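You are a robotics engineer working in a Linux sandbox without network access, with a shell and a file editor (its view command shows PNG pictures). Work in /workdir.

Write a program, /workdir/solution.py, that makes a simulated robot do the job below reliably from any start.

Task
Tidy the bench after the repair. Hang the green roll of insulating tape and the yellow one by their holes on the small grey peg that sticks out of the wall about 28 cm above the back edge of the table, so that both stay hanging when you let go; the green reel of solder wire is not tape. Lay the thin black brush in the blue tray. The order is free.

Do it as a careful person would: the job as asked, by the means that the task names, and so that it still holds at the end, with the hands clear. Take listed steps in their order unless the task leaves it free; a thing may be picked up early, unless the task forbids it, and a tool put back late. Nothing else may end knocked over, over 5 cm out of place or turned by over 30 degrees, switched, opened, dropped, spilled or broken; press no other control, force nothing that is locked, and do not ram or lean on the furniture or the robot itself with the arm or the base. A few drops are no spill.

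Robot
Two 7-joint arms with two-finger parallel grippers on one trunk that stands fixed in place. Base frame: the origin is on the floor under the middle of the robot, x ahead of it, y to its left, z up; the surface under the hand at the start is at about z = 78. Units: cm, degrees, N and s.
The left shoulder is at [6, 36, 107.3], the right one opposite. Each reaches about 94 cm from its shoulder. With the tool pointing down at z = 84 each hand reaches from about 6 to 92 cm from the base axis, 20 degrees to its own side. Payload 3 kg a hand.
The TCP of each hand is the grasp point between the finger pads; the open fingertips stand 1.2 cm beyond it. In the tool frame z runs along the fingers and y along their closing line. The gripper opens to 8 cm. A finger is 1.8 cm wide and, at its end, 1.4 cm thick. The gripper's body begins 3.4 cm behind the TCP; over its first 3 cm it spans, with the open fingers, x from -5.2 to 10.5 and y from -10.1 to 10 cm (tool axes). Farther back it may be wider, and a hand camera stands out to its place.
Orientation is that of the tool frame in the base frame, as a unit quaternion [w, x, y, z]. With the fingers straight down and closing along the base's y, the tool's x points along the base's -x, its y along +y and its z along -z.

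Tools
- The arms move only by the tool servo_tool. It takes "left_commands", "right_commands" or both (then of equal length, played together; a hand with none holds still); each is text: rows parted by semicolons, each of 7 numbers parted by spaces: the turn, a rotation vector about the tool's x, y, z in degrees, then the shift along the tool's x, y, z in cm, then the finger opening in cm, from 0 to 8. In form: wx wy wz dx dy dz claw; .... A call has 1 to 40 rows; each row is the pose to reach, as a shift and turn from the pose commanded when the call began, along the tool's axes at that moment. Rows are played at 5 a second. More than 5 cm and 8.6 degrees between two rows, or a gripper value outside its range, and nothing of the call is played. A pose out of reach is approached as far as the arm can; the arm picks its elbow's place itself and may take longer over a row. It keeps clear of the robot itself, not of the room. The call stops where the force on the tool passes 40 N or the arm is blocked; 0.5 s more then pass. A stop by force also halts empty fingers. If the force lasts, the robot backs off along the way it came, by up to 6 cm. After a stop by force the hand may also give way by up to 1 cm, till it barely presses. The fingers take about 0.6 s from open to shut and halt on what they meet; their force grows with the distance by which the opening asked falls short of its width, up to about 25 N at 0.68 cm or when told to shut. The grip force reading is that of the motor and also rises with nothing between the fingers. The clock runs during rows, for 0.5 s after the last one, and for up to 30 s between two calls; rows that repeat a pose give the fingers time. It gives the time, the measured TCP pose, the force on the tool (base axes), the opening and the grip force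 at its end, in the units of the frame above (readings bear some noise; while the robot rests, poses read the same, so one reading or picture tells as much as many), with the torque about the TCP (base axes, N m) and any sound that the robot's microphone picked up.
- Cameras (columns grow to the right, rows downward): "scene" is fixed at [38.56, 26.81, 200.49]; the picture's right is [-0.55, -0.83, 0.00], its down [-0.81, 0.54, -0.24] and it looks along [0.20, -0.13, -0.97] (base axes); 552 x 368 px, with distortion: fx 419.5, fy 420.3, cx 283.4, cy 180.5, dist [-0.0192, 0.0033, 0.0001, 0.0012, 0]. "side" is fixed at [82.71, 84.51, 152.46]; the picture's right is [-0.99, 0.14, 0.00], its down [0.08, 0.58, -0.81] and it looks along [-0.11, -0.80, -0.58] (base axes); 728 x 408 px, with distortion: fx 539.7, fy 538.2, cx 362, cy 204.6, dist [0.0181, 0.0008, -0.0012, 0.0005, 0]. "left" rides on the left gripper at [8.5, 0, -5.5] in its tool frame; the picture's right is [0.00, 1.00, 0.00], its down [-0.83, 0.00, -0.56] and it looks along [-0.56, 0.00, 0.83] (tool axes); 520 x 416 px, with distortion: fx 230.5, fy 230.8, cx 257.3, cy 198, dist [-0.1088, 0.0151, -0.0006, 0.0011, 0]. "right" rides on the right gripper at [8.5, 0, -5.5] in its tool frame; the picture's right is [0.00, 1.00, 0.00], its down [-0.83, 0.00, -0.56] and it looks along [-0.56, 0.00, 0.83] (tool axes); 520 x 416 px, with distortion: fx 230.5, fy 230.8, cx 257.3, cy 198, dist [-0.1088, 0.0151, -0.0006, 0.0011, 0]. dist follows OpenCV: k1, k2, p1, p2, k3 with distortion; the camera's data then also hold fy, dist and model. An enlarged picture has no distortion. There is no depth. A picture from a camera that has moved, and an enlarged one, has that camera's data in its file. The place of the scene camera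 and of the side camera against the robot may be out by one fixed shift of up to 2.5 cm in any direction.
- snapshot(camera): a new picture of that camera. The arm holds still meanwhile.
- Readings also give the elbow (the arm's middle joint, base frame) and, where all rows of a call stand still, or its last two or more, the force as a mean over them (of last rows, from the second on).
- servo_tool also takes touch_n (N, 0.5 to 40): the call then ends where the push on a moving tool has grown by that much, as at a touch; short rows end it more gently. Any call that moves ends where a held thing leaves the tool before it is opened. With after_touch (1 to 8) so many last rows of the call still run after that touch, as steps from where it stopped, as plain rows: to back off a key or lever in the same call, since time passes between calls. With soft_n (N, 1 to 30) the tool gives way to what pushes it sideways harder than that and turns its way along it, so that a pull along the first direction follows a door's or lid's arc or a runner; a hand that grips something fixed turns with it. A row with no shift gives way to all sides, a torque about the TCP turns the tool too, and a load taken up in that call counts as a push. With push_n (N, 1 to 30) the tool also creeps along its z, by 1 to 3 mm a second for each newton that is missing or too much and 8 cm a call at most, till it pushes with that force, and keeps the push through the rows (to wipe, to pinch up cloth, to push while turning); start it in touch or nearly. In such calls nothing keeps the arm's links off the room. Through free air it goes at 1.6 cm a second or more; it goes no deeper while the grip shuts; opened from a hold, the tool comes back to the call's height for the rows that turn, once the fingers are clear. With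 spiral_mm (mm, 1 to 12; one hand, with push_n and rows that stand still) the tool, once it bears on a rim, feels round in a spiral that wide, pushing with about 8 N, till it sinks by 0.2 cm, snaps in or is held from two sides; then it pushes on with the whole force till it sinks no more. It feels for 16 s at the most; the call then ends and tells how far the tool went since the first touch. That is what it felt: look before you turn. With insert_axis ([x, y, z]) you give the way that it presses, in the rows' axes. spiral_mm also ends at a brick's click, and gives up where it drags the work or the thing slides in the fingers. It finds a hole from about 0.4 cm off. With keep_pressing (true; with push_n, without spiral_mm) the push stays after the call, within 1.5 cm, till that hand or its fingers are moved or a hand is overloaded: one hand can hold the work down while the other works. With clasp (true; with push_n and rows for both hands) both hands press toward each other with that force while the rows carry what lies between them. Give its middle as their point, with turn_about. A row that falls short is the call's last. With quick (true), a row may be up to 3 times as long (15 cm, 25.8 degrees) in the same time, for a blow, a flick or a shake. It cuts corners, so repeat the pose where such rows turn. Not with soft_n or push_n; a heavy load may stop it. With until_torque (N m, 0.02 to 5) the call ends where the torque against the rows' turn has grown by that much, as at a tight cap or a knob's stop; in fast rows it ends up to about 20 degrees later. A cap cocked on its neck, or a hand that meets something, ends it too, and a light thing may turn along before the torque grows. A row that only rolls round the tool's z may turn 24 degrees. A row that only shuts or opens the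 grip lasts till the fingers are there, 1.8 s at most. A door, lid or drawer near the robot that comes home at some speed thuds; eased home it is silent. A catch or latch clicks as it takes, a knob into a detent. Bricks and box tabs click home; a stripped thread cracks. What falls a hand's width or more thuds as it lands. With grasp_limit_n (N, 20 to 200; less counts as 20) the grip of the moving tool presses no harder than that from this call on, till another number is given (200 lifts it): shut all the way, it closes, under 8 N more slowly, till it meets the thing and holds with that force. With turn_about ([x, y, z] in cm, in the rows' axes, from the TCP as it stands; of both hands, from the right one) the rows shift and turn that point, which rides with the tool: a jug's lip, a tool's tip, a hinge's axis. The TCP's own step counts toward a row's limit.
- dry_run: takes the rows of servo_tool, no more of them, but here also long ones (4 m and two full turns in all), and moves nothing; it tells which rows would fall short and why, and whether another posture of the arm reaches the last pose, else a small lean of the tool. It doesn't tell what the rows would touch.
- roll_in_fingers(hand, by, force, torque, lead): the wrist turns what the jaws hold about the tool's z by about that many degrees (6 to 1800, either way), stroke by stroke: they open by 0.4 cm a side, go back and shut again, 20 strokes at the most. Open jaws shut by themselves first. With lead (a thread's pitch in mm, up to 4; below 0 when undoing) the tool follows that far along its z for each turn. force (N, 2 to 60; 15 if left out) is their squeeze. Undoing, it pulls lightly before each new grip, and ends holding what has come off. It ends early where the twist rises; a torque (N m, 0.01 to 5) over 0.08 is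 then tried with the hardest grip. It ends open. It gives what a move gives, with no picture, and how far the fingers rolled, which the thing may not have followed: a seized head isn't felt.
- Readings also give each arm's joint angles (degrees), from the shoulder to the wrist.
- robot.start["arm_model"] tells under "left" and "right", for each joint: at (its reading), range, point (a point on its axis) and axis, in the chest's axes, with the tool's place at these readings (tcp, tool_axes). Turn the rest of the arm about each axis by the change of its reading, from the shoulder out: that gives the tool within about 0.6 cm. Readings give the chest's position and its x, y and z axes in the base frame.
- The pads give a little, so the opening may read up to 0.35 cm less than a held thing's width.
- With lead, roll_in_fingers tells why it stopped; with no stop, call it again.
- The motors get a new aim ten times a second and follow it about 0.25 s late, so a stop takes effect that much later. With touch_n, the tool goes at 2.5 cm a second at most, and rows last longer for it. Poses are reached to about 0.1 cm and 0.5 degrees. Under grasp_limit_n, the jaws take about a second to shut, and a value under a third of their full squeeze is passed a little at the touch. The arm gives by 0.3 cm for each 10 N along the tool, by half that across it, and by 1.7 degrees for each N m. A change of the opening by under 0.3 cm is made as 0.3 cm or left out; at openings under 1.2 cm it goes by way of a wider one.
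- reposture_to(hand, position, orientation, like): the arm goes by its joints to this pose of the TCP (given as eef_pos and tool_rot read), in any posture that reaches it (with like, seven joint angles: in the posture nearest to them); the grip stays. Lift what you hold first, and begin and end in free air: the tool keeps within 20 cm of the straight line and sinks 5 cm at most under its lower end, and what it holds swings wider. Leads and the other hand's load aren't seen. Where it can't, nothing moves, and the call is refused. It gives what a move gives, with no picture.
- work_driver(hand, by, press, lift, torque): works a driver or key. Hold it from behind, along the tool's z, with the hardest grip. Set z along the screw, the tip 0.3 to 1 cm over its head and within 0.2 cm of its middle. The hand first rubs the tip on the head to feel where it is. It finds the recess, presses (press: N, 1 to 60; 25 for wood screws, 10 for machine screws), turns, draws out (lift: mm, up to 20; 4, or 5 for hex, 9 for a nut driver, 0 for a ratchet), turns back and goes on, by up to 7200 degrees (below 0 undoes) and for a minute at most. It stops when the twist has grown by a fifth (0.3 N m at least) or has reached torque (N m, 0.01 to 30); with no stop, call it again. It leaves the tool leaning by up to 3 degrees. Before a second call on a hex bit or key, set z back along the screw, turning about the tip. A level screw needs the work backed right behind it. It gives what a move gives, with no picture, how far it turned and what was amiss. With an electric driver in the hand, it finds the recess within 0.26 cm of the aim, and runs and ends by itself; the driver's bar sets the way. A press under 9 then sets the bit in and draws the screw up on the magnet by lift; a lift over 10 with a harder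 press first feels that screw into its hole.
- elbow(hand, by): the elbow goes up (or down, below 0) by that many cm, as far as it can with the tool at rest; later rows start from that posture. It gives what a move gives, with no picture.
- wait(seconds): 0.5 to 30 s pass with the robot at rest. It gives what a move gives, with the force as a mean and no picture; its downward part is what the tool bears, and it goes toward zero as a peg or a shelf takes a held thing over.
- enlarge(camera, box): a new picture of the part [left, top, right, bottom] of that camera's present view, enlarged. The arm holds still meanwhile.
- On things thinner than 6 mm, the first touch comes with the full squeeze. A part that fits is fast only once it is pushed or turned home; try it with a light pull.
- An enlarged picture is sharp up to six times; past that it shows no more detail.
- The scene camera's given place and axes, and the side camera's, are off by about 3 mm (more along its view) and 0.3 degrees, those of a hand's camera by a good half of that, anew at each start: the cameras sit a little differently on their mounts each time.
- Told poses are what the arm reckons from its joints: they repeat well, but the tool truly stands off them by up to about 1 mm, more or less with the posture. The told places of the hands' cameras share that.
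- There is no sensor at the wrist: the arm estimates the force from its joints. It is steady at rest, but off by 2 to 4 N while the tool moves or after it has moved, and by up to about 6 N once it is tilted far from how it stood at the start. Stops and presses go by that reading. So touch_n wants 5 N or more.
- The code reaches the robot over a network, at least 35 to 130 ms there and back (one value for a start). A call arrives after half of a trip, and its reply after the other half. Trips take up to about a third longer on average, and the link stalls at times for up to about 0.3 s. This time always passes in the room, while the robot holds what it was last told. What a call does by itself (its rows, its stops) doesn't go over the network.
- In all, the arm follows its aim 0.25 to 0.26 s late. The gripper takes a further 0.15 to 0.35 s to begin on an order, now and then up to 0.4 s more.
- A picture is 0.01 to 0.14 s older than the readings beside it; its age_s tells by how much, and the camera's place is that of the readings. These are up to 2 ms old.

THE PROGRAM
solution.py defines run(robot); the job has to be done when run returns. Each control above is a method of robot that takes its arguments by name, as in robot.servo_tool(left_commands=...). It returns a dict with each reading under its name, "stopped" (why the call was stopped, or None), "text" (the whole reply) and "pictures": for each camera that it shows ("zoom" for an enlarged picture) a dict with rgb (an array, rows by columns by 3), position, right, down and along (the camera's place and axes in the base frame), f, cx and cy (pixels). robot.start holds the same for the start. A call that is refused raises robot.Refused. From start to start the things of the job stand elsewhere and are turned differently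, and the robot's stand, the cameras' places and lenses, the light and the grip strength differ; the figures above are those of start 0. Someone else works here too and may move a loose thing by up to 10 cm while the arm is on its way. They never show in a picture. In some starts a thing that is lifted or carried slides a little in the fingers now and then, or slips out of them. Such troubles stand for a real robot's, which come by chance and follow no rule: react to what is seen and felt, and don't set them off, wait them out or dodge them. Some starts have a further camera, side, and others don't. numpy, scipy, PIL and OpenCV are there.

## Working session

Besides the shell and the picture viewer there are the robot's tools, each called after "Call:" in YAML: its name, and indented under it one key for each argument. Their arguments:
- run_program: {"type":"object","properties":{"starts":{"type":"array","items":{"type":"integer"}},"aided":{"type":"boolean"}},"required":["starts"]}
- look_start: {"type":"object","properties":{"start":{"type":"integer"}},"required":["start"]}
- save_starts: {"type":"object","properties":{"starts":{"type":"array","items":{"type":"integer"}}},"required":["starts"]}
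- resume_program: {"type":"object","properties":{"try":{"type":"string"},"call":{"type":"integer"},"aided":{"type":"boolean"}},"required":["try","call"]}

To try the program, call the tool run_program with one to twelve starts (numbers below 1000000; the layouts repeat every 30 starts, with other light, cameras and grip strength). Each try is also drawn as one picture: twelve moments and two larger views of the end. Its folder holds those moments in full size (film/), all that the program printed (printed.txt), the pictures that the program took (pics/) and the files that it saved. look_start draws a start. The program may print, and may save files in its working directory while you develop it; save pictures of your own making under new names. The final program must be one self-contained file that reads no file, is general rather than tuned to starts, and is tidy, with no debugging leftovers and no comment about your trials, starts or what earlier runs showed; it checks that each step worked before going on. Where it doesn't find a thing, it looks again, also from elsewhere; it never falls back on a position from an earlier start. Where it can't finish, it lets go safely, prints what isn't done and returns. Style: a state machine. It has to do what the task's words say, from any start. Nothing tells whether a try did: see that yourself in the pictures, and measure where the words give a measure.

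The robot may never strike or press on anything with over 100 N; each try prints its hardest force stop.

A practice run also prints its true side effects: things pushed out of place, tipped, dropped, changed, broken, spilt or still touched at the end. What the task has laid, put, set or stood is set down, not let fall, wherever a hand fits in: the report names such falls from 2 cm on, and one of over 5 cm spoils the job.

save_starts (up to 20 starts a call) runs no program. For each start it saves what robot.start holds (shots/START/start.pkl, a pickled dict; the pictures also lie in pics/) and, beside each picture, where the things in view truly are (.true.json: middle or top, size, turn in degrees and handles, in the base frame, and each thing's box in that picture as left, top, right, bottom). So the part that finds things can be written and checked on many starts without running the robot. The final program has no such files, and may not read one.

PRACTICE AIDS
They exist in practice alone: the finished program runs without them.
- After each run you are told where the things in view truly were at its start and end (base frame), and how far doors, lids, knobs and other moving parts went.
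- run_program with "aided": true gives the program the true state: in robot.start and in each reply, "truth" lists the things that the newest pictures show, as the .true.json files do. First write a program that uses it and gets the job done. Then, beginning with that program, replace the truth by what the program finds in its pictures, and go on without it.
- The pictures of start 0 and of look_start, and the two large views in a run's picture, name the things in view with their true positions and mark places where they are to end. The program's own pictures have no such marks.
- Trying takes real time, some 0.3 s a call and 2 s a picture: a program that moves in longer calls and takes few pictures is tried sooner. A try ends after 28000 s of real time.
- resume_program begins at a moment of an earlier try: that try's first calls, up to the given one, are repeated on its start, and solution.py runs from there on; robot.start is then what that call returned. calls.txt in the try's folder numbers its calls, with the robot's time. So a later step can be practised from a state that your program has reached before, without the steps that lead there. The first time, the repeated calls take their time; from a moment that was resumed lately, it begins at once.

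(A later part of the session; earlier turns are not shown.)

```bash
cd /workdir; cat dev/parts/c_peg.py dev/parts/d_brush.py dev/parts/e_cloud.py
```

```text
# ---------------------------------------------------------------- the peg

def wall_spots(view):
    """Rays to the small dark spots that stand alone on plain, pale wall, each with a mark."""
    shade = np.log(cv2.GaussianBlur(view.rgb[..., 0], (0, 0), 2.5) + 5)
    around = np.stack([np.roll(shade, np.round(19 * out[:2]).astype(int), (0, 1)) for out in ring(UP, 16)])
    contrast = np.percentile(around, 25, axis=0) - shade
    peaks = (contrast == ndimage.maximum_filter(contrast, 21)) & (contrast > 0.06) & (view.clear > 0)
    spots = []
    for v, u in np.argwhere(peaks):
        window = np.s_[max(v - 40, 0):v + 41, max(u - 40, 0):u + 41]
        patch = view.rgb[window][view.clear[window] > 0] + 5
        wall = np.median(patch, axis=0)
        plain = np.mean(np.abs(np.log(patch / wall)).max(1) < 0.25)
        if plain > 0.8 and wall.min() > 0.65 * wall.max():
            spots.append((view.rays([u, v]), min(contrast[v, u], 0.3) * (plain - 0.75)))
    return spots


def peg_guesses(views):
    """Spots at about the peg's height on which two views agree, the likeliest first."""
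    guesses = []
    for (one, spots), (other, more) in itertools.combinations([(view, wall_spots(view)) for view in views], 2):
        for (a, a_mark), (b, b_mark) in itertools.product(spots, more):
            lengths = np.linalg.lstsq(np.stack([a, -b], 1), other.eye - one.eye, rcond=None)[0]
            p, q = one.eye + lengths[0] * a, other.eye + lengths[1] * b
            gap, off = np.linalg.norm(p - q), abs(p[2] - PEG_Z)
            if gap < 0.9 and off < 5 and 15 < lengths.min() and lengths.max() < 70 and angle(a, b) > 8:
                guesses.append(Thing((p + q) / 2, -X, min(a_mark, b_mark) / (1 + gap + off / 2)))
    return sorted(guesses, key=lambda guess: -guess.score)


def peg_point(peg, out, up):
    return peg.centre + out * peg.axis + up * UP


def peg_outline(centre, axis, eye):
    peg = Thing(centre, axis)
    root, bend, tip = peg_point(peg, 1.0, 0.06), peg_point(peg, *PEG_BEND), peg_point(peg, *PEG_TIP)
    return np.vstack([centre + FLANGE_RADIUS * ring(axis, 36), rod_sides(root, bend, ROD_RADIUS, eye, 12),
                      rod_sides(bend, tip, ROD_RADIUS, eye, 7), tip + ROD_RADIUS * ring(tip - bend, 8)])


def edge_distance(view):
    """Pixels to the nearest sharp edge; soft shadows have none."""
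    shade = cv2.GaussianBlur(np.log(view.rgb + 5), (0, 0), 1.5)
    dx, dy = (np.int16(np.clip(cv2.Sobel(shade, cv2.CV_32F, *d) * 1250, -3e4, 3e4)) for d in ((1, 0), (0, 1)))
    edges = cv2.Canny(dx, dy, 70, 160, L2gradient=True)
    return np.minimum(cv2.distanceTransform(255 - edges, cv2.DIST_L2, cv2.DIST_MASK_PRECISE), 300)


def fit_peg(views, guess):
    """The peg's flange and direction, from enlarged views round a guess that may be 2 cm off."""
    fields = [(view, edge_distance(view)) for view in views]
    shifts = np.array(list(itertools.product(np.arange(-2.5, 2.6, 0.25), *[np.arange(-1.5, 1.6, 0.25)] * 2)))
    cost = np.zeros(len(shifts))
    for view, field in fields:
        points = peg_outline(guess.centre, guess.axis, view.eye) + shifts[:, None]
        distance = np.where(view.sees(points), view.sample(field, points) * view.pixel_size(guess.centre), 1)
        cost += np.minimum(distance, 0.3).mean(1)
    start = Thing(guess.centre + shifts[np.argmin(cost)], guess.axis)
    peg = fit_outline(peg_outline, start, fields, hold_axis=3e3, reach=0.4)
    marks = [outline_match(peg_outline(peg.centre, peg.axis, view.eye), view, field, 0.08) for view, field in fields]
    return peg._replace(score=float(np.mean(marks)))


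# ---------------------------------------------------------------- the brush

def brush_parts(centre, axis, eye):
    """The outline of the brush's handle, of its head, and of its two ends."""
    tail, neck, nose = (centre + along * axis for along in (-BRUSH_HALF, BRUSH_NECK, BRUSH_HALF))
    across = np.linspace(-0.3, 0.3, 5)[:, None] * unit(np.cross(axis, eye - centre))
    return (rod_sides(tail + 0.3 * axis, neck - 0.4 * axis, HANDLE_RADIUS, eye, 22),
            rod_sides(neck + 0.4 * axis, nose - 0.3 * axis, HEAD_RADIUS, eye, 10),
            np.vstack([tail + across, nose + across]))


class BrushFinder(Finder):
    """Finds the brush: a straight black bar of the right length with a wider head. Its axis runs to the head."""

    @staticmethod
    def masks(view):
        blueness, light = view.blueness(), view.rgb.mean(-1)
        light = light / max(np.median(light[view.clear > 0]), 1) if view.clear.any() else light
        return [(blueness > -0.2) & (blueness < blue) & (light < bright)
                for blue, bright in ((0.12, 0.9), (0.11, 1.4), (0.06, 0.75))]

    @staticmethod
    def outline(centre, axis, eye):
        return np.vstack(brush_parts(centre, axis, eye))

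    @staticmethod
    def rate(brush, view, field):
        """How well a view shows the brush against a blue ground (0 to 1), and how much that view counts."""
        spine = brush.centre + np.linspace(0.4 - BRUSH_HALF, BRUSH_HALF - 0.4, 40)[:, None] * brush.axis
        seen = view.sees(spine).mean()
        if seen < 0.3:
            return 0.0, 0.0
        handle, head, ends = (outline_match(part, view, field, slack) for part, slack in
                              zip(brush_parts(brush.centre, brush.axis, view.eye), (0.1, 0.1, 0.5)))
        flanks = np.split(rod_sides(spine[0], spine[-1], 1.3, view.eye, 20), 2)
        apart = min(view.share((view.blueness() > 0.1) & (field > 0), flank) for flank in flanks)
        shape = (0.5 * handle + 0.25 * head + 0.25 * ends) ** 1.5
        return view.share(field < 0, spine) ** 2 * shape * min(0.6 + apart, 1.0), seen

    def bars(self, near, within, count=4):
        """The places on the table that look most like a lone black bar."""
        view, field = self.field_sets[0][0]
        grid = at_height(near, TABLE_Z + BRUSH_HEIGHT) + square(within + BRUSH_HALF, 0.25)
        black = view.sample(np.float32(field < 0) * view.clear, grid)
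        offsets, yaws, responses = square(BRUSH_HALF + 2, 0.25), np.arange(0, 180, 3), []
        for yaw in yaws:
            along, across = np.abs(offsets @ heading(yaw)), np.abs(offsets @ heading(yaw + 90))
            parts = ((1.0, (along < BRUSH_HALF) & (across < 0.45)),
                     (-0.9, (along < BRUSH_HALF) & (np.abs(across - 1.3) < 0.4)),
                     (-0.3, (np.abs(along - BRUSH_HALF - 0.9) < 0.6) & (across < 0.6)))
            responses.append(cv2.filter2D(black, -1, np.float32(sum(w * part / part.sum() for w, part in parts)),
                                          borderType=cv2.BORDER_CONSTANT))
        best, which = np.max(responses, 0), np.argmax(responses, 0)
        peaks = (best == ndimage.maximum_filter(best, 25)) & (best > 0.25)
        bars = [Thing(grid[i, j], heading(yaws[which[i, j]]), best[i, j]) for i, j in np.argwhere(peaks)]
        return sorted(bars, key=lambda bar: -bar.score)[:count]

    def fit_bar(self, bar):
        """The brush where a bar was seen: lying on the table, or else propped on something."""
        best = best_of(self.fit(bar._replace(axis=way * bar.axis), hold_z=1e3, hold_axis=1e5) for way in (1, -1))
        if best.score > 0.85 or len(self.views) == 1:
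            return best
        raised = [Thing(self.along_sight(bar.centre, TABLE_Z + height), way * bar.axis)
                  for height in (1.0, 2.5, 4.5) for way in (1, -1)]
        free = best_of(self.fit(guess) for guess in raised)
        return free if free.score > best.score + 0.04 and free.centre[2] > TABLE_Z else best

    def search(self, near, within):
        return best_of(self.fit_bar(bar) for bar in self.bars(near, within))


# ---------------------------------------------------------------- the tray

def tray_axes(tray):
    """Columns: across the tray, along it, and up."""
    return np.stack([tray.axis, np.cross(UP, tray.axis), UP], 1)


def match_tray(view, near, within, yaws, step):
    """The best place for the tray's rim: plain blue inside it, and the patterned cloth just outside."""
    offsets = np.abs(square(TRAY_HALF[1] + 2, step)[..., :2]) - TRAY_HALF
    inside = offsets.max(-1) < -0.5
    blue = np.float32(view.blueness() > 0.15) * view.clear
    trays = []
    for yaw in yaws:
        grid = at_height(near, TABLE_Z + TRAY_RIM) + square(within + TRAY_HALF[1] + 2, step) @ turn(UP, yaw).T
        shade = cv2.GaussianBlur(np.log(view.sample(view.rgb, grid).mean(-1) + 10), (0, 0), 0.2 / step)
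        rough = [np.clip(np.abs(slope) / 0.15, 0, 1) for slope in np.gradient(shade, step)]
        layers = [(view.sample(blue, grid) * (1 - np.maximum(*rough)), inside / inside.sum())]
        for run in (0, 1):
            beyond = offsets[..., 1 - run]
            band = (np.abs(beyond) < 1.3) & (offsets[..., run] < -2)
            layers.append((rough[run], band * np.clip(beyond / step, -1, 1) / band.sum()))
        response = sum(cv2.filter2D(np.float32(layer), -1, np.float32(kernel), borderType=cv2.BORDER_CONSTANT)
                       for layer, kernel in layers)
        peak = np.unravel_index(np.argmax(response), response.shape)
        trays.append(Thing(grid[peak], heading(yaw), float(response[peak])))
    return best_of(trays)


def search_tray(view, near, within):
    rough = match_tray(view, near, within, np.arange(-90, 90, 6), 0.4)
    yaw = np.degrees(np.arctan2(rough.axis[1], rough.axis[0]))
    return match_tray(view, rough.centre, 2, yaw + np.arange(-5, 6), 0.15)


# ---------------------------------------------------------------- what stands round a thing

def survey(views, near, half=21.0, step=0.2):
    """Points on the surfaces round a place, found where views from different spots look alike."""
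    def texture(view, points):
        shade = view.sample(view.rgb.mean(-1), points)
        shade = np.tanh((shade - cv2.GaussianBlur(shade, (0, 0), 1.5)) / 3)
        return shade, cv2.GaussianBlur(shade * shade, (0, 0), 1.8) + 0.03

    first, heights = views[0], TABLE_Z + np.arange(-1.0, 15, 0.33)
    table = at_height(near, TABLE_Z) + square(half, step)
    drift = (table - first.eye) / (TABLE_Z - first.eye[2])
    shade, power = texture(first, table)
    likeness = []
    for z in heights:
        layer, marks = table + drift * (z - TABLE_Z), []
        for view in views[1:]:
            other, other_power = texture(view, layer)
            mark = cv2.GaussianBlur(shade * other, (0, 0), 1.8) / np.sqrt(power * other_power)
            marks.append(np.where(view.sees(layer), mark, 0.3))
        likeness.append(np.sort(marks, 0)[1:].mean(0))
    likeness = ndimage.gaussian_filter(np.array(likeness), (0.6, 0.7, 0.7))
    level = likeness[1:-1].argmax(0) + 1
    below, best, above = (np.take_along_axis(likeness, level[None] + k, 0)[0] for k in (-1, 0, 1))
    rival = np.where(np.abs(np.arange(len(heights))[:, None, None] - level) > 5, likeness, -1).max(0)
    z = heights[level] + 0.33 * np.clip((above - below) / np.maximum(4 * best - 2 * (above + below), 1e-3), -0.5, 0.5)
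    sure = first.sees(table) & (best > 0.45) & (best > rival + 0.12) & (np.abs(z - ndimage.median_filter(z, 7)) < 0.5)
    points = (table + drift * (z - TABLE_Z)[..., None])[sure]
    low = points[points[:, 2] < TABLE_Z + 0.6, 2]
    return points + UP * (TABLE_Z - np.median(low)) if len(low) > 500 else points


def obstacles_in(points):
    """The points that stand above the table; what rises to the survey's top is taken to go on upward."""
    tall = points[points[:, 2] > TABLE_Z + 12]
    return np.vstack([points[points[:, 2] > TABLE_Z + 0.4]] + [tall + rise * UP for rise in (4, 8, 12)])


def apart_from_roll(points, roll):
    along = (points - roll.centre) @ roll.axis
    out = np.linalg.norm(points - roll.centre - along[:, None] * roll.axis, axis=1)
    return points[(out > ROLL_RADIUS + 0.6) | (np.abs(along) > ROLL_HALF + 0.9)]


def apart_from_brush(points, brush):
    along = np.clip((points - brush.centre) @ brush.axis, -BRUSH_HALF, BRUSH_HALF)
    return points[np.linalg.norm(points - brush.centre - along[:, None] * brush.axis, axis=1) > 1.25]


def lowest_corner(pose, boxes):
    return pose.at[2] + (boxes * pose.axes[2]).min(1).sum(1).min()


def crowding(pose, openings, obstacles):
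    """How hard the hand, coming in along its z, would run into things; about 1 for a graze."""
    fingers = np.vstack([finger_boxes(opening) for opening in openings])
    if lowest_corner(pose, fingers) < TABLE_Z + 0.1 or lowest_corner(pose, BODY_BOXES) < TABLE_Z + 1:
        return np.inf
    local, cost = pose.to_tool(obstacles), 0.0
    for boxes, margin, weight in ((fingers, 0.5, 0.02), (BODY_BOXES, 1.0, 0.03)):
        low, high = boxes[:, :1], boxes[:, 1:]
        close = local[np.all(local < boxes.max((0, 1)) + margin, axis=1)]
        gap = np.maximum((close - high).max(-1), (low - close)[..., :2].max(-1)).min(0)
        cost += weight * np.sum(np.clip(1 - gap / margin, 0, 2) ** 2)
    return cost


# ---------------------------------------------------------------- ways to grip and to set down

class Plan(NamedTuple):
    """A pose at which to grip or let go, the opening to use there, and what speaks against it."""
    pose: Pose
    opening: float
    cost: float


def axes_from(closing, pointing):
    return np.stack([np.cross(closing, pointing), closing, pointing], 1)


def lifted_clear(pose, floor, opening):
    """The pose, raised as far as the fingertips need to clear a floor."""
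    return pose.raised(max(floor + 0.25 - lowest_corner(pose, finger_boxes(opening)), 0))


def roll_grips(roll):
    """Grips across the roll's outside. Those along its axis leave the hole free for the peg."""
    for closing, lean in itertools.product(ring(roll.axis, 24), range(-90, 91, 15)):
        pointing = turn(closing, lean) @ -roll.axis
        slant = angle(pointing, -UP)
        if slant > 46:
            continue
        for depth in (0.65, 1.0, 1.35):
            pose = lifted_clear(Pose(roll.centre - depth * pointing, axes_from(closing, pointing)), TABLE_Z, 8)
            shallow = max(pose.to_tool(roll.centre)[2] - 0.7, 0)
            cost = 0.03 * min(abs(lean), 45) + 1.5 * (abs(lean) > 15) + 0.015 * slant + 3 * shallow ** 2 + shallow
            if shallow < 0.8:
                yield Plan(pose, 8.0, cost)
                yield Plan(pose, 7.3, cost + 0.4)


def roll_rests(held, points, near):
    """Poses that set a held roll down on bare table, as flat as the hand can."""
    spots = (at_height(near, TABLE_Z) + square(12, 1.5)).reshape(-1, 3)
    table = points[np.abs(points[:, 2] - TABLE_Z) < 0.4]
    room = cKDTree(np.vstack([obstacles_in(points), 1e3 * X])[:, :2]).query(spots[:, :2], k=6)[0][:, -1]
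    bare = cKDTree(table[:, :2]).query_ball_point(spots[:, :2], 5.0, return_length=True) / 1960
    costs = np.maximum(6.5 - room, 0) + 4 * np.maximum(0.8 - bare, 0) + 0.05 * np.linalg.norm(spots - near, axis=1)
    for spot in np.argsort(costs)[:4]:
        for yaw, pitch in itertools.product(range(-120, 121, 30), (0, 15, 30, 42, -15, -30)):
            axes = orient(yaw, pitch)
            upright = abs((axes @ held.axis)[2])
            height = ROLL_HALF * upright + ROLL_RADIUS * np.sqrt(max(1 - upright ** 2, 0)) + 0.15
            pose = lifted_clear(Pose(spots[spot] + height * UP - axes @ held.centre, axes), TABLE_Z, 8)
            if upright > 0.4:
                yield Plan(pose, 8.0, costs[spot] + height + 0.01 * abs(pitch))


def brush_grips(brush):
    """Grips across the handle, square to it, near the brush's middle."""
    level = unit(np.cross(UP, brush.axis))
    pointing = unit(np.cross(level, brush.axis))
    for way, along, depth in itertools.product((1, -1), (0.5, 2.3, -1.5, -3.5), (0.6, 1.0)):
        at = brush.centre + along * brush.axis - depth * pointing
        pose = lifted_clear(Pose(at, axes_from(way * level, pointing)), TABLE_Z - 0.1, 4)
        for opening in (3.6, 2.2):
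            yield Plan(pose, opening, 0.25 * abs(along - 0.5) + 2 * (depth - 0.6) + 0.4 * (opening < 3))


def tray_floor(view, tray):
    """A grid on the tray's floor, and where on it something lies."""
    offsets = square(TRAY_HALF[1], 0.2)
    grid = at_height(tray.centre, TABLE_Z + TRAY_FLOOR) + offsets @ tray_axes(tray).T
    inside = np.all(np.abs(offsets[..., :2]) < TRAY_HALF - 1.5, axis=-1) & view.sees(grid)
    blueness = view.sample(view.blueness(), grid)
    taken = ndimage.binary_opening(blueness < 0.55 * np.median(blueness[inside]), iterations=1)
    return grid, inside & ~taken, inside & taken


def brush_rests(held, tray, taken):
    """Poses that lay a held brush on the tray's floor, with it and the fingers clear of walls and contents."""
    def wall_room(points):
        return (TRAY_HALF - 0.4 - np.abs((points - tray.centre) @ tray_axes(tray))[..., :2]).min(-1)

    contents = cKDTree(np.vstack([taken, 1e3 * X])[:, :2])
    spine = held.centre + np.linspace(-BRUSH_HALF, BRUSH_HALF, 13)[:, None] * held.axis
    tips, knuckles = (np.array([[x, y, 0] for x in (-0.9, 0.9) for y in (-out, out)]) for out in (2.4, 3.3))
    height = TABLE_Z + TRAY_FLOOR + max(held.centre[2] + BRUSH_HEIGHT, 1.35)
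    spots = (at_height(tray.centre, height) + square(10, 0.4) @ tray_axes(tray).T).reshape(-1, 1, 3)
    for yaw in range(0, 360, 15):
        axes = tray_axes(tray) @ orient(yaw)
        brush_at, tips_at, knuckles_at = (spots + part @ axes.T for part in (spine, tips, knuckles))
        walls = np.minimum(wall_room(brush_at).min(1) - 1.2, wall_room(knuckles_at).min(1))
        things = np.minimum(contents.query(brush_at[..., :2])[0].min(1) - HEAD_RADIUS,
                            contents.query(tips_at[..., :2])[0].min(1))
        costs = np.where(walls > 0.3, 2 * np.clip(1.1 - walls, 0, 1) + 2 * np.clip(0.9 - things, 0, 1.5), np.inf)
        costs += 0.02 * np.linalg.norm(spots[:, 0] - tray.centre, axis=1)
        for _ in range(3):
            best = np.argmin(costs)
            yield Plan(Pose(spots[best, 0], axes), 1.9, costs[best])
            costs[np.linalg.norm(spots[:, 0] - spots[best], axis=1) < 4] = np.inf


def lies_in(tray, brush):
    ends = (brush.centre + np.outer((-BRUSH_HALF, BRUSH_HALF), brush.axis) - tray.centre) @ tray_axes(tray)
    return bool(np.all(np.abs(ends[:, :2]) < TRAY_HALF - 0.2) and np.all(ends[:, 2] < -0.8))
```

```bash
cd /workdir; cat dev/parts/f_arm.py; cat dev/hook.py dev/hook2.py dev/build.sh dev/tst.py
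```

```text
# ---------------------------------------------------------------- an arm and its camera

class Setback(Exception):
    """A step did not work; the message says what was seen or felt."""


class Arm:
    CAMERA = np.array([8.5, 0, -5.5])

    def __init__(self, robot, side):
        self.robot, self.side = robot, side
        self.reading = robot.start
        self.shoulder = np.array([6.0, 36.0 if side == 'left' else -36.0, 107.3])
        self.parked = Pose(self.shoulder * [1, 1.15, 1] + [42, 0, 10], orient())
        self.posture = robot.start[side + '_joint angles']
        self.opening = 8.0
        self.gain = None
        self.trail = []  # the poses that lead back out to free air

    @property
    def pose(self):
        w, x, y, z = self.reading[self.side + '_tool_rot']
        return Pose(np.array(self.reading[self.side + '_eef_pos'], float), Rotation.from_quat([x, y, z, w]).as_matrix())

    @property
    def width(self):
        return self.reading[self.side + '_width']

    def _rows(self, poses):
        here = self.pose
        rows = [(*Rotation.from_matrix(here.axes.T @ pose.axes).as_rotvec(degrees=True),
                 *here.to_tool(pose.at), self.opening) for pose in poses]
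        return {self.side + '_commands': ';'.join(' '.join(f'{value:.3f}' for value in row) for row in rows)}

    def _path(self, goals, step):
        poses = [self.pose]
        for goal in goals:
            last = poses[-1]
            swing = Rotation.from_matrix(last.axes.T @ goal.axes).as_rotvec(degrees=True)
            count = int(max(np.linalg.norm(swing) / 7, np.linalg.norm(goal.at - last.at) / step)) + 1
            poses += [Pose(last.at + part * (goal.at - last.at),
                           last.axes @ Rotation.from_rotvec(part * swing, degrees=True).as_matrix())
                      for part in np.arange(1, count + 1) / count]
        return poses[1:]

    def off(self, goal):
        """How far the hand is from a pose, with ten degrees counted as a centimetre."""
        swing = np.degrees(Rotation.from_matrix(self.pose.axes.T @ goal.axes).magnitude())
        return max(np.linalg.norm(self.pose.at - goal.at), swing / 10)

    def move(self, *goals, step=3.0, touch=None):
        """Goes straight from pose to pose. With `touch` it ends at that force; any other stop is a setback."""
        poses = self._path(goals, step)
        for first in range(0, len(poses), 24):
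            guard = {'touch_n': touch} if touch else {}
            self.reading = self.robot.servo_tool(**self._rows(poses[first:first + 24]), **guard)
            stop = self.reading['stopped']
            if stop and touch and 'as was asked' in stop:
                return
            if stop:
                raise Setback(stop.split(';')[0])

    def go(self, *goals, **options):
        """Moves, and makes sure that the hand has arrived."""
        self.move(*goals, **options)
        if self.off(goals[-1]) > 0.3:
            self.move(goals[-1], **options)
        if self.off(goals[-1]) > 0.8:
            raise Setback(f'the {self.side} hand fell short of its aim')

    def advance(self, *goals):
        """Goes in among things, and remembers the way out."""
        for goal in goals:
            self.trail.append(self.pose)
            self.go(goal)

    def feel(self, goal, touch=9, step=1.2):
        """Goes slowly toward a pose until something is touched; tells how far short of it the hand ended."""
        self.trail.append(self.pose)
        self.move(goal, step=step, touch=touch)
        return np.linalg.norm(self.pose.at - goal.at)

    def retreat(self, steps=None):
        for _ in range(len(self.trail) if steps is None else steps):
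            self.move(self.trail[-1], step=2.0)
            self.trail.pop()

    def jaws(self, opening):
        self.opening = opening
        self.reading = self.robot.servo_tool(**self._rows([self.pose]))

    def reaches(self, *goals):
        """Whether the arm can follow these poses one after another."""
        try:
            return 'short' not in self.robot.dry_run(**self._rows(goals))['text']
        except self.robot.Refused:
            return False

    def park(self):
        self.opening = 8.0
        self.move(self.parked)
        twisted = np.abs(np.subtract(self.reading[self.side + '_joint angles'], self.posture)[[2, 4]]).max() > 70
        if twisted or self.off(self.parked) > 2:
            x, y, z, w = Rotation.from_matrix(self.parked.axes).as_quat().tolist()
            self.reading = self.robot.reposture_to(hand=self.side, position=self.parked.at.tolist(),
                                                   orientation=[w, x, y, z], like=self.posture)

    def wrist_turn(self, pose):
        """How far a pose's yaw is from the direction in which the arm reaches out to it."""
        out, facing = pose.at - self.shoulder, np.cross(pose.axes[:, 1], UP)
        return (np.degrees(np.arctan2(facing[1], facing[0]) - np.arctan2(out[1], out[0])) + 180) % 360 - 180

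    def look(self):
        picture = self.robot.snapshot(camera=self.side)['pictures'][self.side]
        if self.gain is None:
            self.gain = white_gain(picture)
        return View(picture, self.gain, self.pose, self.width)

    def zoom(self, view, point, radius):
        """An enlarged picture of what lies round a point in the present view."""
        half = max(radius / view.pixel_size(point), 35)
        middle = np.clip(view.project(point), 20, view.size - 20)
        box = np.concatenate([np.maximum(middle - half, 0), np.minimum(middle + half, view.size)])
        picture = self.robot.enlarge(camera=self.side, box=[int(edge) for edge in box])['pictures']['zoom']
        return View(picture, self.gain, self.pose, self.width)

    def vantage(self, place, back=7.0, aside=0.0):
        """A pose high over the bench from which a place is in the free part of the picture."""
        eye = np.array([np.clip(place[0] - back, 20, 68), place[1] + aside, TABLE_Z + 32])
        axes = orient(0, np.clip(np.degrees(np.arctan2(place[0] - eye[0], 31)) - 23, -25, 25))
        return Pose(eye - axes @ self.CAMERA, axes)

    def look_from(self, pose):
        self.opening = 8.0
        self.move(pose)
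        return self.look()

    def look_round(self, place, back=7.0):
        """Five views of a place from spots close together."""
        middle = self.vantage(place, back)
        return [self.look_from(Pose(middle.at + shift, middle.axes)) for shift in (0, 5 * Y, 3.5 * X, -5 * Y, -4 * X)]


# ---- development hook (not part of the final program) ----
import pickle as _pickle
_inner_run = run
_META = []
_TAG = ['']


def _log(*a):
    with open('log.txt', 'a') as f:
        f.write(' '.join(str(x) for x in a) + '\n')


class _Proxy:
    def __init__(self, robot):
        self._r = robot; self.start = robot.start; self.Refused = robot.Refused; self._seen = None; self._last = robot.start; self._n = 0
        self._truth(robot.start)

    def _truth(self, r):
        cur = [(t['name'][:4], t.get('centre', t.get('top')), t['yaw'], t.get('tilt')) for t in r.get('truth') or [] if t['name'] in ('insulating tape', 'anti-static brush', 'parts tray')]
        if cur and cur != self._seen:
            _log('      truth', ' '.join(f'{n}{c}/{y:.0f}/{t}' for n, c, y, t in cur if not self._seen or (n, c, y, t) not in self._seen)); self._seen = cur

    def __getattr__(self, name):
        def call(**kw):
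            self._n += 1
            try:
                r = getattr(self._r, name)(**kw)
            except self.Refused as e:
                _log(f'  #{self._n}', name, 'REFUSED', e); raise
            if 'left_eef_pos' in r:
                self._last = r
            if name in ('snapshot', 'enlarge'):
                L = self._last
                _META.append(dict(n=self._n, name=name, camera=kw['camera'], tag=_TAG[0], truth=r.get('truth'), **{k: L[k] for k in L if k.endswith(('eef_pos', 'tool_rot', '_width'))}))
                _pickle.dump(_META, open('meta.pkl', 'wb'))
            elif name == 'dry_run':
                if 'every row' not in r['text']: _log(f'  #{self._n} dry', r['text'][:200])
            else:
                for h in ('left', 'right'):
                    if h + '_commands' in kw or kw.get('hand') == h:
                        extra = [l for l in r['text'].split('\n') if not l.startswith(('left', 'right', 'chest', 't:', 'stopped'))]
                        _log(f'  #{self._n}', name[:5], h[0], r['t'], r[h + '_eef_pos'], 'w', r[h + '_width'], [round(a) for a in r[h + '_joint angles']], 'F', r[h + '_force'], (r['stopped'] or '')[:110], *extra)
            self._truth(r)
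            return r
        return call


def run(robot):
    _inner_run(_Proxy(robot))

_job_run = Job.run
def _wrap(name):
    f = getattr(Job, name)
    def g(self, *a, **k):
        if name.upper() in State.__members__:
            _TAG[0] = name; _log('STATE', name, self.task.name if self.task else '')
        r = f(self, *a, **k)
        if name == 'see': _log('   see', np.round(r.centre, 2), np.round(r.axis, 2), round(r.score, 2), 'tool', np.round(self.task.arm.pose.to_tool(r.centre), 2))
        if name == 'choose': _log('   plan', np.round(r.pose.at, 2), 'wrist', round(self.task.arm.wrist_turn(r.pose)), 'z', np.round(r.pose.axes[:, 2], 2), r.opening, 'cost', round(r.cost, 2))
        if name == 'after_setback': _log('!! SETBACK', a[0].name, a[1])
        if name in ('find_roll', 'find_brush') and self.task.thing: _log('   found', np.round(self.task.thing.centre, 2), np.round(self.task.thing.axis, 2), round(self.task.thing.score, 2))
        if name == 'find_peg': _log('   peg', np.round(self.peg.centre, 2), np.round(self.peg.axis, 3), round(self.peg.score, 2))
        if name == 'find_tray': _log('   tray', np.round(self.tray.centre, 2), np.round(self.tray.axis, 3), round(self.tray.score, 2))
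        if name == 'finish': _log('RESULT', [(t.done, t.tries) for t in self.tasks])
        return r
    setattr(Job, name, g)
for _n in [s.name.lower() for s in State if s.name != 'DONE'] + ['see', 'choose', 'after_setback']: _wrap(_n)
#!/bin/bash
# build.sh dev [extra files] | final
cd /workdir
if [ "$1" = final ]; then cat dev/parts/*.py > solution.py; else shift; cat dev/parts/*.py dev/hook.py dev/hook2.py "$@" > solution.py; fi
python3 -m py_compile solution.py && wc -l solution.py; rm -rf __pycache__
import sys,glob,time,json,pickle; sys.path.insert(0,'/workdir/dev')
from data import *; from mont import mont
for f in sorted(glob.glob('/workdir/dev/parts/*.py')): exec(compile(open(f).read(),f,'exec'))
np.set_printoptions(precision=2,suppress=True,linewidth=220)
RUNS=[f'/workdir/runs/006_start{s}' for s in [4]+list(range(9,20))]
_g={}
def q2R(q): return Rotation.from_quat([*q[1:],q[0]]).as_matrix()
def V(m):
    cam=m['camera']; run=m['file'].split('/pics/')[0]
    if cam not in ('left','right'): return View(load(m['file']))
    if (run,cam) not in _g: _g[run,cam]=white_gain(load(f'{run}/pics/000_{cam}.png'))
    return View(load(m['file']),_g[run,cam],HP(m),m[cam+'_width'])
def HP(m): return Pose(np.array(m[m['camera']+'_eef_pos']),q2R(m[m['camera']+'_tool_rot']))
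def TR(m,name): return [t for t in m['truth'] or [] if t['name']==name]
def draw(v,ptsets,mask=None):
    im=np.clip(v.rgb*(0.5+0.5*v.clear[...,None]),0,255).astype(np.uint8)[...,::-1].copy()
    if mask is not None: im[mask&~ndimage.binary_erosion(mask)]=(255,255,255)
    for P in ptsets:
        for u in v.project(P): cv2.circle(im,(int(round(u[0])),int(round(u[1]))),1,(255,0,255),-1)
    return im
def showcloud(C,c,v,half=20,res=.08):
    g=at_height(c,78)+square(half,res); im=v.sample(v.rgb,g).clip(0,255).astype(np.uint8)[...,::-1].copy(); o=(im*.35).astype(np.uint8)
    cm=cv2.applyColorMap(np.arange(256,dtype=np.uint8)[None],cv2.COLORMAP_TURBO)[0]
    for p in C[np.argsort(C[:,2])]:
        i,j=((p[:2]-g[0,0,:2])/res).round().astype(int); cv2.rectangle(o,(j-1,i-1),(j+1,i+1),cm[int(np.clip(np.sqrt(max(p[2]-77.9,0)/10)*255,0,255))].tolist(),-1)
    return [im,o]
```

```bash
cd /workdir; cat dev/parts/g_job.py
```

```text
# ---------------------------------------------------------------- the state machine

class State(Enum):
    NEXT_TASK = auto()
    FIND_PEG = auto()
    FIND_ROLL = auto()
    GRIP_ROLL = auto()
    CARRY_ROLL = auto()
    HANG_ROLL = auto()
    CHECK_ROLL = auto()
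    FIND_TRAY = auto()
    FIND_BRUSH = auto()
    GRIP_BRUSH = auto()
    LAY_BRUSH = auto()
    CHECK_BRUSH = auto()
    RECOVER = auto()
    PUT_DOWN = auto()
    FINISH = auto()
    DONE = auto()


@dataclass
class Task:
    """One thing to put away, and what is known about it so far."""
    name: str
    arm: Arm
    colour: str = None    # of a roll; None for the brush
    thing: Thing = None   # where it was last seen or lost
    held: Thing = None    # how it sits in the tool frame, while the hand has it
    grip: Plan = None
    points: np.ndarray = None  # the surfaces round it
    laid: bool = False
    done: bool = False
    tries: int = 0
    trouble: str = 'not tried'
    failed: list = field(default_factory=list)  # poses at which the hand met something


class Job:
    MAX_TRIES = 9
    WALL_LOOKOUTS = (38, 22, 6, 54, -10)
    ROLL_LOOKOUTS = ((72, 22), (72, 0), (72, 44), (48, 22), (90, 22), (48, 48), (48, -4), (28, 22))
    TRAY_LOOKOUTS = ((34, -30), (34, -4), (34, -56), (56, -30), (56, -4))
    BRUSH_LOOKOUTS = ((33, 0), (33, -26), (33, 20), (52, 0), (52, -26), (33, -50))

    def __init__(self, robot):
        self.robot = robot
        self.left, self.right = Arm(robot, 'left'), Arm(robot, 'right')
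        self.tasks = [Task('the green roll', self.left, 'green'), Task('the yellow roll', self.left, 'yellow'),
                      Task('the brush', self.right)]
        self.task = None
        self.peg = self.tray = None
        self.tray_free = self.tray_taken = self.tray_points = None
        self.clearing = None  # where a roll has lain flat, and the surfaces round that place

    def run(self):
        state = State.NEXT_TASK
        while state is not State.DONE:
            try:
                state = getattr(self, state.name.lower())()
            except (Setback, self.robot.Refused) as setback:
                state = self.after_setback(state, setback)

    def after_setback(self, state, setback):
        if state is State.FINISH:
            return State.DONE
        task = self.task
        task.tries, task.trouble = task.tries + 1, str(setback)
        print(f'{task.name}: {setback}')
        if task.tries > self.MAX_TRIES + 3:
            return State.FINISH
        return State.RECOVER

    # ---- shared steps

    def next_task(self):
        self.task = next((task for task in self.tasks if not task.done and task.tries < self.MAX_TRIES), None)
        if self.task is None:
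            return State.FINISH
        idle = self.right if self.task.arm is self.left else self.left
        if idle.off(idle.parked) > 2:
            idle.park()
        if self.task.colour:
            return State.FIND_ROLL if self.peg else State.FIND_PEG
        return State.FIND_TRAY

    def views_to_search(self, lookouts):
        """Views with the place that each is of: where the thing was last, the lookouts, then the fixed cameras."""
        task = self.task
        places = [task.thing.centre] if task.thing else []
        for place in places + [at_height(lookout, TABLE_Z) for lookout in lookouts]:
            yield task.arm.look_from(task.arm.vantage(place)), place
        task.arm.park()
        for camera in ('scene', 'side'):
            if camera in self.robot.start.get('pictures', {}):
                yield View(self.robot.snapshot(camera=camera)['pictures'][camera]), at_height(lookouts[0], TABLE_Z)

    def choose(self, plans, points, width, way_in):
        """The plan that keeps the hand clearest, among those that the arm can follow."""
        arm, obstacles, rated = self.task.arm, obstacles_in(points), []
        for plan in plans:
            wrist = arm.wrist_turn(plan.pose)
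            if -100 < wrist < 110 and plan.cost < np.inf:
                near = obstacles[np.linalg.norm((obstacles - plan.pose.at)[:, :2], axis=1) < 18]
                again = sum(np.linalg.norm(pose.at - plan.pose.at) < 1.5 and
                            angle(pose.axes[:, 1], plan.pose.axes[:, 1]) < 20 for pose in self.task.failed)
                cost = plan.cost + crowding(plan.pose, (plan.opening, width), near) + 0.003 * abs(wrist) + 3 * again
                rated.append(plan._replace(cost=cost))
        beyond_reach = []
        for plan in sorted(rated, key=lambda plan: plan.cost):
            if plan.cost > 18 or len(beyond_reach) > 25:
                break
            if any(np.abs(np.vstack(pose) - np.vstack(plan.pose)).max() < 0.8 and
                   np.allclose(pose.axes, plan.pose.axes, atol=0.1) for pose in beyond_reach):
                continue
            if arm.reaches(*way_in(plan.pose), plan.pose):
                return plan
            beyond_reach.append(plan.pose)
        raise Setback('there is no room within reach for the hand')

    @staticmethod
    def way_down(pose):
        """Where the hand turns, clear of what stands at the back of the bench, and where it starts its way in."""
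        hover = pose.backed(9)
        return Pose(np.array([min(hover.at[0], 76), hover.at[1], hover.at[2] + 6]), pose.axes), hover

    def see(self, guess, **options):
        """The task's thing in a new picture, fitted from a guess."""
        views = [self.task.arm.look()]
        finder = RollFinder(views, self.task.colour) if self.task.colour else BrushFinder(views)
        return finder.fit(guess, **options)

    def take(self, widths):
        """Closes the fingers on the thing, after seeing from above and from close by that it is still there."""
        task, arm = self.task, self.task.arm
        pose, keep = task.grip.pose, {'hold_z': 1e3, 'hold_axis': 1e4}
        arm.opening = task.grip.opening
        turning, hover = self.way_down(pose)
        arm.go(turning)
        arm.advance(hover)
        seen = self.see(task.thing, **keep)
        shift = (seen.centre - task.thing.centre) * [1, 1, 0]
        if seen.score < 0.5 * task.thing.score or np.linalg.norm(shift) > 1.2:
            raise Setback('it is no longer where it was seen')
        task.thing, pose = seen, Pose(pose.at + shift, pose.axes)
        short = arm.feel(pose)
        seen = self.see(task.thing, **keep)
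        if seen.score < 0.3 * task.thing.score or np.linalg.norm(seen.centre - task.thing.centre) > 0.7:
            raise Setback('it is no longer where it was seen')
        if short > 0.5:
            task.failed.append(pose)
            raise Setback('the hand met something on its way down')
        task.grip = task.grip._replace(pose=arm.pose)
        task.held = Thing(arm.pose.to_tool(seen.centre), seen.axis @ arm.pose.axes)
        task.laid = False
        arm.jaws(0)
        if not widths[0] < arm.width < widths[1]:
            task.failed.append(pose)
            self.let_go(task.grip.opening)
            raise Setback('the fingers did not close on it as they should')

    def let_go(self, opening):
        arm = self.task.arm
        arm.jaws(opening)
        if arm.width < opening - 0.5:
            arm.jaws(opening)
        self.task.held = None

    def note_hold(self, **options):
        """Sees how the thing sits in the fingers; tells whether the picture showed it well."""
        task, pose = self.task, self.task.arm.pose
        seen = self.see(Thing(pose.to_base(task.held.centre), pose.axes @ task.held.axis), **options)
        if seen.score > 0.45:
            task.held = Thing(pose.to_tool(seen.centre), seen.axis @ pose.axes)
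        return seen.score > 0.45

    def recover(self):
        """Gets the hand out into free air; what it still holds is then put down."""
        task, arm = self.task, self.task.arm
        if task.held:
            arm.jaws(0)
            if arm.width < (1.3 if task.colour else 0.4):
                task.thing = Thing(at_height(arm.pose.at, TABLE_Z), UP)
                self.let_go(8.0 if task.colour else 1.9)
        arm.retreat()
        if task.held:
            return State.PUT_DOWN
        if arm.pose.at[2] < TABLE_Z + 16:
            arm.move(Pose(at_height(arm.pose.at, TABLE_Z + 16), arm.pose.axes))
        if task.colour and self.peg and task.thing and np.linalg.norm((task.thing.centre - self.peg.centre)[:2]) < 10:
            return State.CHECK_ROLL
        if task.tries % 3 == 0:
            arm.park()
        return State.NEXT_TASK

    def put_down(self):
        """Sets the held thing down on the table: the brush where it lay, a roll flat on a bare spot."""
        task, arm = self.task, self.task.arm
        if task.colour:
            near, points = self.clearing or (task.thing.centre, task.points)
            plan = self.choose(roll_rests(task.held, points, near), points, arm.width, self.way_down)
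        else:
            plan = task.grip
        height = max(arm.pose.at[2], plan.pose.at[2] + 10)
        arm.go(Pose(at_height(arm.pose.at, height), arm.pose.axes), self.way_down(plan.pose)[0])
        arm.advance(plan.pose.backed(6))
        if arm.feel(plan.pose) > 1.8:
            task.failed.append(plan.pose)
            raise Setback('the hand met something as it put it down')
        task.thing = Thing(arm.pose.to_base(task.held.centre), UP)
        self.let_go(plan.opening)
        arm.retreat()
        return State.NEXT_TASK

    def finish(self):
        for task in self.tasks:
            if not task.done:
                print(f'Not done: {task.name} is not put away ({task.trouble}).')
        for task in self.tasks:
            if task.held:
                self.task = task
                task.arm.move(Pose(at_height(task.arm.pose.at, TABLE_Z + 2), task.arm.pose.axes), touch=8)
                self.let_go(task.grip.opening)
                task.arm.move(task.arm.pose.raised(15))
        for arm in (self.left, self.right):
            arm.retreat()
            arm.park()
        return State.DONE

    # ---- the rolls

    def at_peg(self, peg, out, aside, up, pitch, roll):
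        """A pose placed from the peg's flange and facing the wall."""
        yaw = np.degrees(np.arctan2(-peg.axis[1], -peg.axis[0]))
        return Pose(peg_point(peg, out, up) + aside * heading(yaw + 90), orient(yaw, pitch, roll))

    def way_to_peg(self):
        """The hand turns on its side as it rises, so that its camera keeps to the right of the peg."""
        return self.at_peg(self.peg, 26.5, -4, -3, 25, -45), self.at_peg(self.peg, 18.5, -2, 3, 50, -90)

    def find_peg(self):
        arm, views = self.left, []
        for y in self.WALL_LOOKOUTS:
            views.append(arm.look_from(Pose(np.array([70.0, y, PEG_Z + 14]), orient(0, 26))))
            for guess in peg_guesses(views)[:3]:
                if not views[-1].sees(guess.centre[None])[0]:
                    continue
                peg = fit_peg([arm.zoom(views[-1], peg_point(guess, 3, 0), 7)], guess)
                if peg.score < 0.6:
                    continue
                peg, close = Thing(peg.centre, -X), []
                for place in ((20, 0, 12, 35, -45), (15, -1, 4, 58, -90), (21, -4, 0, 48, -60)):
                    view = arm.look_from(self.at_peg(peg, *place))
                    close.append(arm.zoom(view, peg_point(peg, 4, 0.5), 7))
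                peg = fit_peg(close, peg)
                arm.move(self.at_peg(peg, 28, -4, 2, 25, -30))
                if peg.score > 0.6:
                    self.peg = peg
                    return State.FIND_ROLL
                break
        self.task.tries += 3
        raise Setback('the peg is not in sight')

    def find_roll(self):
        task, arm = self.task, self.task.arm
        for view, place in self.views_to_search(self.ROLL_LOOKOUTS):
            roll = RollFinder([view], task.colour).search(place, 45)
            if roll.score < 0.3:
                continue
            views = arm.look_round(roll.centre)
            near = roll.centre
            roll = RollFinder(views, task.colour).search(near, 12)
            if roll.score < 0.7 or roll.axis[2] < 0.7:
                slanting = [arm.look_from(arm.vantage(near, *spot)) for spot in ((7, 14), (20, 0), (7, -14))]
                roll = RollFinder(views[:1] + slanting, task.colour).search(near, 12)
            if roll.score < 0.55:
                continue
            task.thing, task.points = roll, apart_from_roll(survey(views, roll.centre), roll)
            if roll.axis[2] > 0.98 and roll.centre[2] < TABLE_Z + 1.4 and roll.centre[0] < 80:
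                self.clearing = roll.centre, task.points
            return State.GRIP_ROLL
        task.thing = None
        task.tries += 3
        raise Setback('it is not in sight')

    def grip_roll(self):
        task = self.task
        task.grip = self.choose(roll_grips(task.thing), task.points, 2 * ROLL_RADIUS, self.way_down)
        self.take(widths=(5.4, 6.7))
        task.arm.retreat(1)
        self.check_roll_hold()
        task.arm.retreat()
        return State.CARRY_ROLL

    def check_roll_hold(self):
        task = self.task
        if not self.note_hold() or task.arm.width < 5.4:
            raise Setback('it is not seen to be in the fingers as it was gripped')
        centre, axis = task.held.centre, task.held.axis
        if abs(axis[2]) < np.cos(np.radians(21)) or abs(centre[0]) > 1.0 or centre[2] > 1.7:
            raise Setback('it sits askew or too far out in the fingers to be hung')

    def threading(self, out, up):
        """The pose that has the held roll's middle this far out from the peg's flange, and this far up."""
        pose = self.at_peg(self.peg, out, 0, up, 70, -90)
        centre = self.task.held.centre
        return Pose(pose.at - pose.axes @ [centre[0], 0, max(centre[2], 0.6)], pose.axes)

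    def carry_roll(self):
        arm = self.task.arm
        first, second = self.way_to_peg()
        arm.go(first)
        arm.advance(second, self.threading(PEG_TIP[0] + 3.0, PEG_TIP[1] + 1.0))
        self.check_roll_hold()
        return State.HANG_ROLL

    def hang_roll(self):
        """Passes the hole over the hook, and lets go once the rod is seen to run through it."""
        task, arm = self.task, self.task.arm
        arm.advance(self.threading(PEG_TIP[0] + 2.0, PEG_TIP[1] + 0.7))
        if arm.feel(self.threading(PEG_BEND[0], PEG_BEND[1] + 0.1), touch=8, step=0.7) < 0.5:
            arm.feel(self.threading(PEG_BEND[0] - 1.8, -0.25), touch=8, step=0.7)
        self.note_hold()
        offset = arm.pose.to_base(task.held.centre) - self.peg.centre
        out = offset @ self.peg.axis
        if out > PEG_BEND[0] - 0.7 or np.linalg.norm(offset - out * self.peg.axis - 0.3 * UP) > HOLE_RADIUS:
            if not any(other.done and other.colour for other in self.tasks):
                task.failed.append(arm.pose)
            raise Setback('it did not go onto the peg')
        task.thing = Thing(arm.pose.to_base(task.held.centre), self.peg.axis)
        self.let_go(8.0)
        arm.retreat(4)
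        return State.CHECK_ROLL

    def check_roll(self):
        """Looks at the peg: the roll must hang from it, and the tape of one hung earlier must show behind."""
        task, arm = self.task, self.task.arm
        first, second = self.way_to_peg()
        if not arm.trail:
            arm.go(first)
            arm.advance(second)
        else:
            arm.retreat(1)
        view = arm.look()
        view = arm.zoom(view, peg_point(self.peg, 3, -1.2), 8)
        arm.retreat()
        finder = RollFinder([view], task.colour)
        roll = best_of(finder.fit(Thing(peg_point(self.peg, out, -1.2), self.peg.axis)) for out in (2, 4, 5.5))
        out = (roll.centre - self.peg.centre) @ self.peg.axis
        task.done = roll.score > 0.45 and out < PEG_TIP[0] and np.linalg.norm(roll.centre - peg_point(self.peg, out, -1.2)) < 1.2
        for other in self.tasks:
            if other.done and other.colour and other is not task:
                other.done = self.shows_on_peg(view, other.colour)
                other.thing = None if other.done else Thing(at_height(peg_point(self.peg, 11, 0), TABLE_Z), UP)
        if not task.done:
            task.thing = Thing(at_height(peg_point(self.peg, 11, 0), TABLE_Z), UP)
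            raise Setback('it is not seen hanging on the peg')
        return State.NEXT_TASK

    def shows_on_peg(self, view, colour):
        rims = [peg_point(self.peg, out, -1.2) + 2.8 * ring(self.peg.axis, 40) for out in np.arange(0.5, 6, 0.5)]
        return view.share(RollFinder([view], colour).masks(view)[0], np.vstack(rims)) > 0.03

    # ---- the brush

    def find_tray(self):
        arm = self.task.arm
        places = [self.tray.centre] if self.tray else []
        for place in places + [at_height(lookout, TABLE_Z) for lookout in self.TRAY_LOOKOUTS]:
            tray = search_tray(arm.look_from(arm.vantage(place, back=3)), place, 22)
            if tray.score < 0.45:
                continue
            views = arm.look_round(tray.centre, back=3)
            tray = search_tray(views[0], tray.centre, 10)
            if tray.score > 0.55:
                grid, free, taken = tray_floor(views[0], tray)
                self.tray, self.tray_free, self.tray_taken = tray, grid[free], grid[taken]
                self.tray_points = survey(views, tray.centre)
                return State.FIND_BRUSH
        self.task.tries += 3
        raise Setback('the tray is not in sight')

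    def find_brush(self):
        task, arm = self.task, self.task.arm
        for view, place in self.views_to_search(self.BRUSH_LOOKOUTS):
            bars = BrushFinder([view]).bars(place, 30)
            if np.linalg.norm(view.eye - arm.pose.at) < 12:
                bars = [BrushFinder([arm.zoom(view, bar.centre, 11)]).fit_bar(bar) for bar in bars[:1]] + bars[1:]
                if bars and bars[0].score < 0.8:
                    bars[1:] = [BrushFinder([arm.zoom(view, bar.centre, 11)]).fit_bar(bar) for bar in bars[1:]]
                else:
                    bars = bars[:1]
            bar = best_of(bars)
            if bar.score < 0.35:
                continue
            views = arm.look_round(bar.centre)
            brush = BrushFinder(views).search(bar.centre, 10)
            if brush.score < 0.5:
                continue
            task.thing, task.points = brush, apart_from_brush(survey(views, brush.centre), brush)
            task.done = task.laid and lies_in(self.tray, brush)
            return State.NEXT_TASK if task.done else State.GRIP_BRUSH
        task.thing = None
        task.tries += 3
        raise Setback('it is not in sight')

    def grip_brush(self):
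        task = self.task
        try:
            task.grip = self.choose(brush_grips(task.thing), task.points, 2 * HANDLE_RADIUS, self.way_down)
        except Setback:
            if not lies_in(self.tray, task.thing):
                raise
            task.done = True
            return State.NEXT_TASK
        self.take(widths=(0.45, 1.7))
        return State.LAY_BRUSH

    def lay_brush(self):
        """Carries the brush low over the bench, and lets go when it rests on the tray's floor."""
        task, arm = self.task, self.task.arm
        start, points = arm.pose, np.vstack([task.points, self.tray_points])
        arm.trail.clear()
        arm.go(Pose(at_height(start.at, max(start.at[2] + 3, TABLE_Z + 6.5)), start.axes), step=1.5)
        self.note_hold(hold_z=3, hold_axis=30)
        rests = brush_rests(task.held, self.tray, apart_from_brush(self.tray_taken, task.thing))
        plan = self.choose(rests, apart_from_brush(self.tray_points, task.thing), arm.width, lambda pose: [pose.raised(5)])
        track = cKDTree(np.linspace(start.at, plan.pose.at, 30)[:, :2])
        tops = np.sort(points[track.query(points[:, :2])[0] < BRUSH_HALF + 1, 2])
        hang = max(task.held.centre[2] + BRUSH_HALF * abs(task.held.axis[2]) + HEAD_RADIUS, 1.2)
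        height = max(tops[-25:][0], TABLE_Z + TRAY_RIM + 0.3) + hang + 1.2
        arm.go(Pose(at_height(start.at, max(height, arm.pose.at[2])), start.axes),
               Pose(at_height(plan.pose.at, height), plan.pose.axes))
        self.check_tray_unmoved()
        if arm.feel(plan.pose, touch=8, step=1.0) > 1.3:
            task.failed.append(plan.pose)
            raise Setback('the hand met something on its way into the tray')
        task.thing = Thing(arm.pose.to_base(task.held.centre), arm.pose.axes @ task.held.axis)
        self.let_go(plan.opening)
        task.laid = True
        arm.trail = [arm.pose.raised(10)]
        arm.retreat()
        return State.CHECK_BRUSH

    def check_tray_unmoved(self):
        """The floor must be blue, and its contents not, where they were."""
        view = self.task.arm.look()
        pose, held = self.task.arm.pose, self.task.held
        blue = view.blueness() > 0.15

        def beside_brush(points):
            return points[np.abs(view.rays(view.project(points)) @ pose.axes[:, 1]) > 0.2][::3]

        free, taken = (beside_brush(points[view.sees(points[:30000])]) for points in (self.tray_free, self.tray_taken))
        if len(free) > 50 and view.share(blue, free) < 0.88 or len(taken) > 50 and view.share(blue, taken) > 0.35:
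            raise Setback('the tray is no longer where it was seen')

    def check_brush(self):
        task, arm = self.task, self.task.arm
        view = arm.look_from(arm.vantage(self.tray.centre, back=3))
        tray = search_tray(view, self.tray.centre, 10)
        brush = BrushFinder([arm.zoom(view, task.thing.centre, 11)]).fit(task.thing, hold_z=1e3, hold_axis=1e5)
        task.done = tray.score > 0.55 and brush.score > 0.6 and lies_in(tray, brush)
        if not task.done:
            raise Setback('it is not seen lying in the tray')
        return State.NEXT_TASK


def run(robot):
    Job(robot).run()
```

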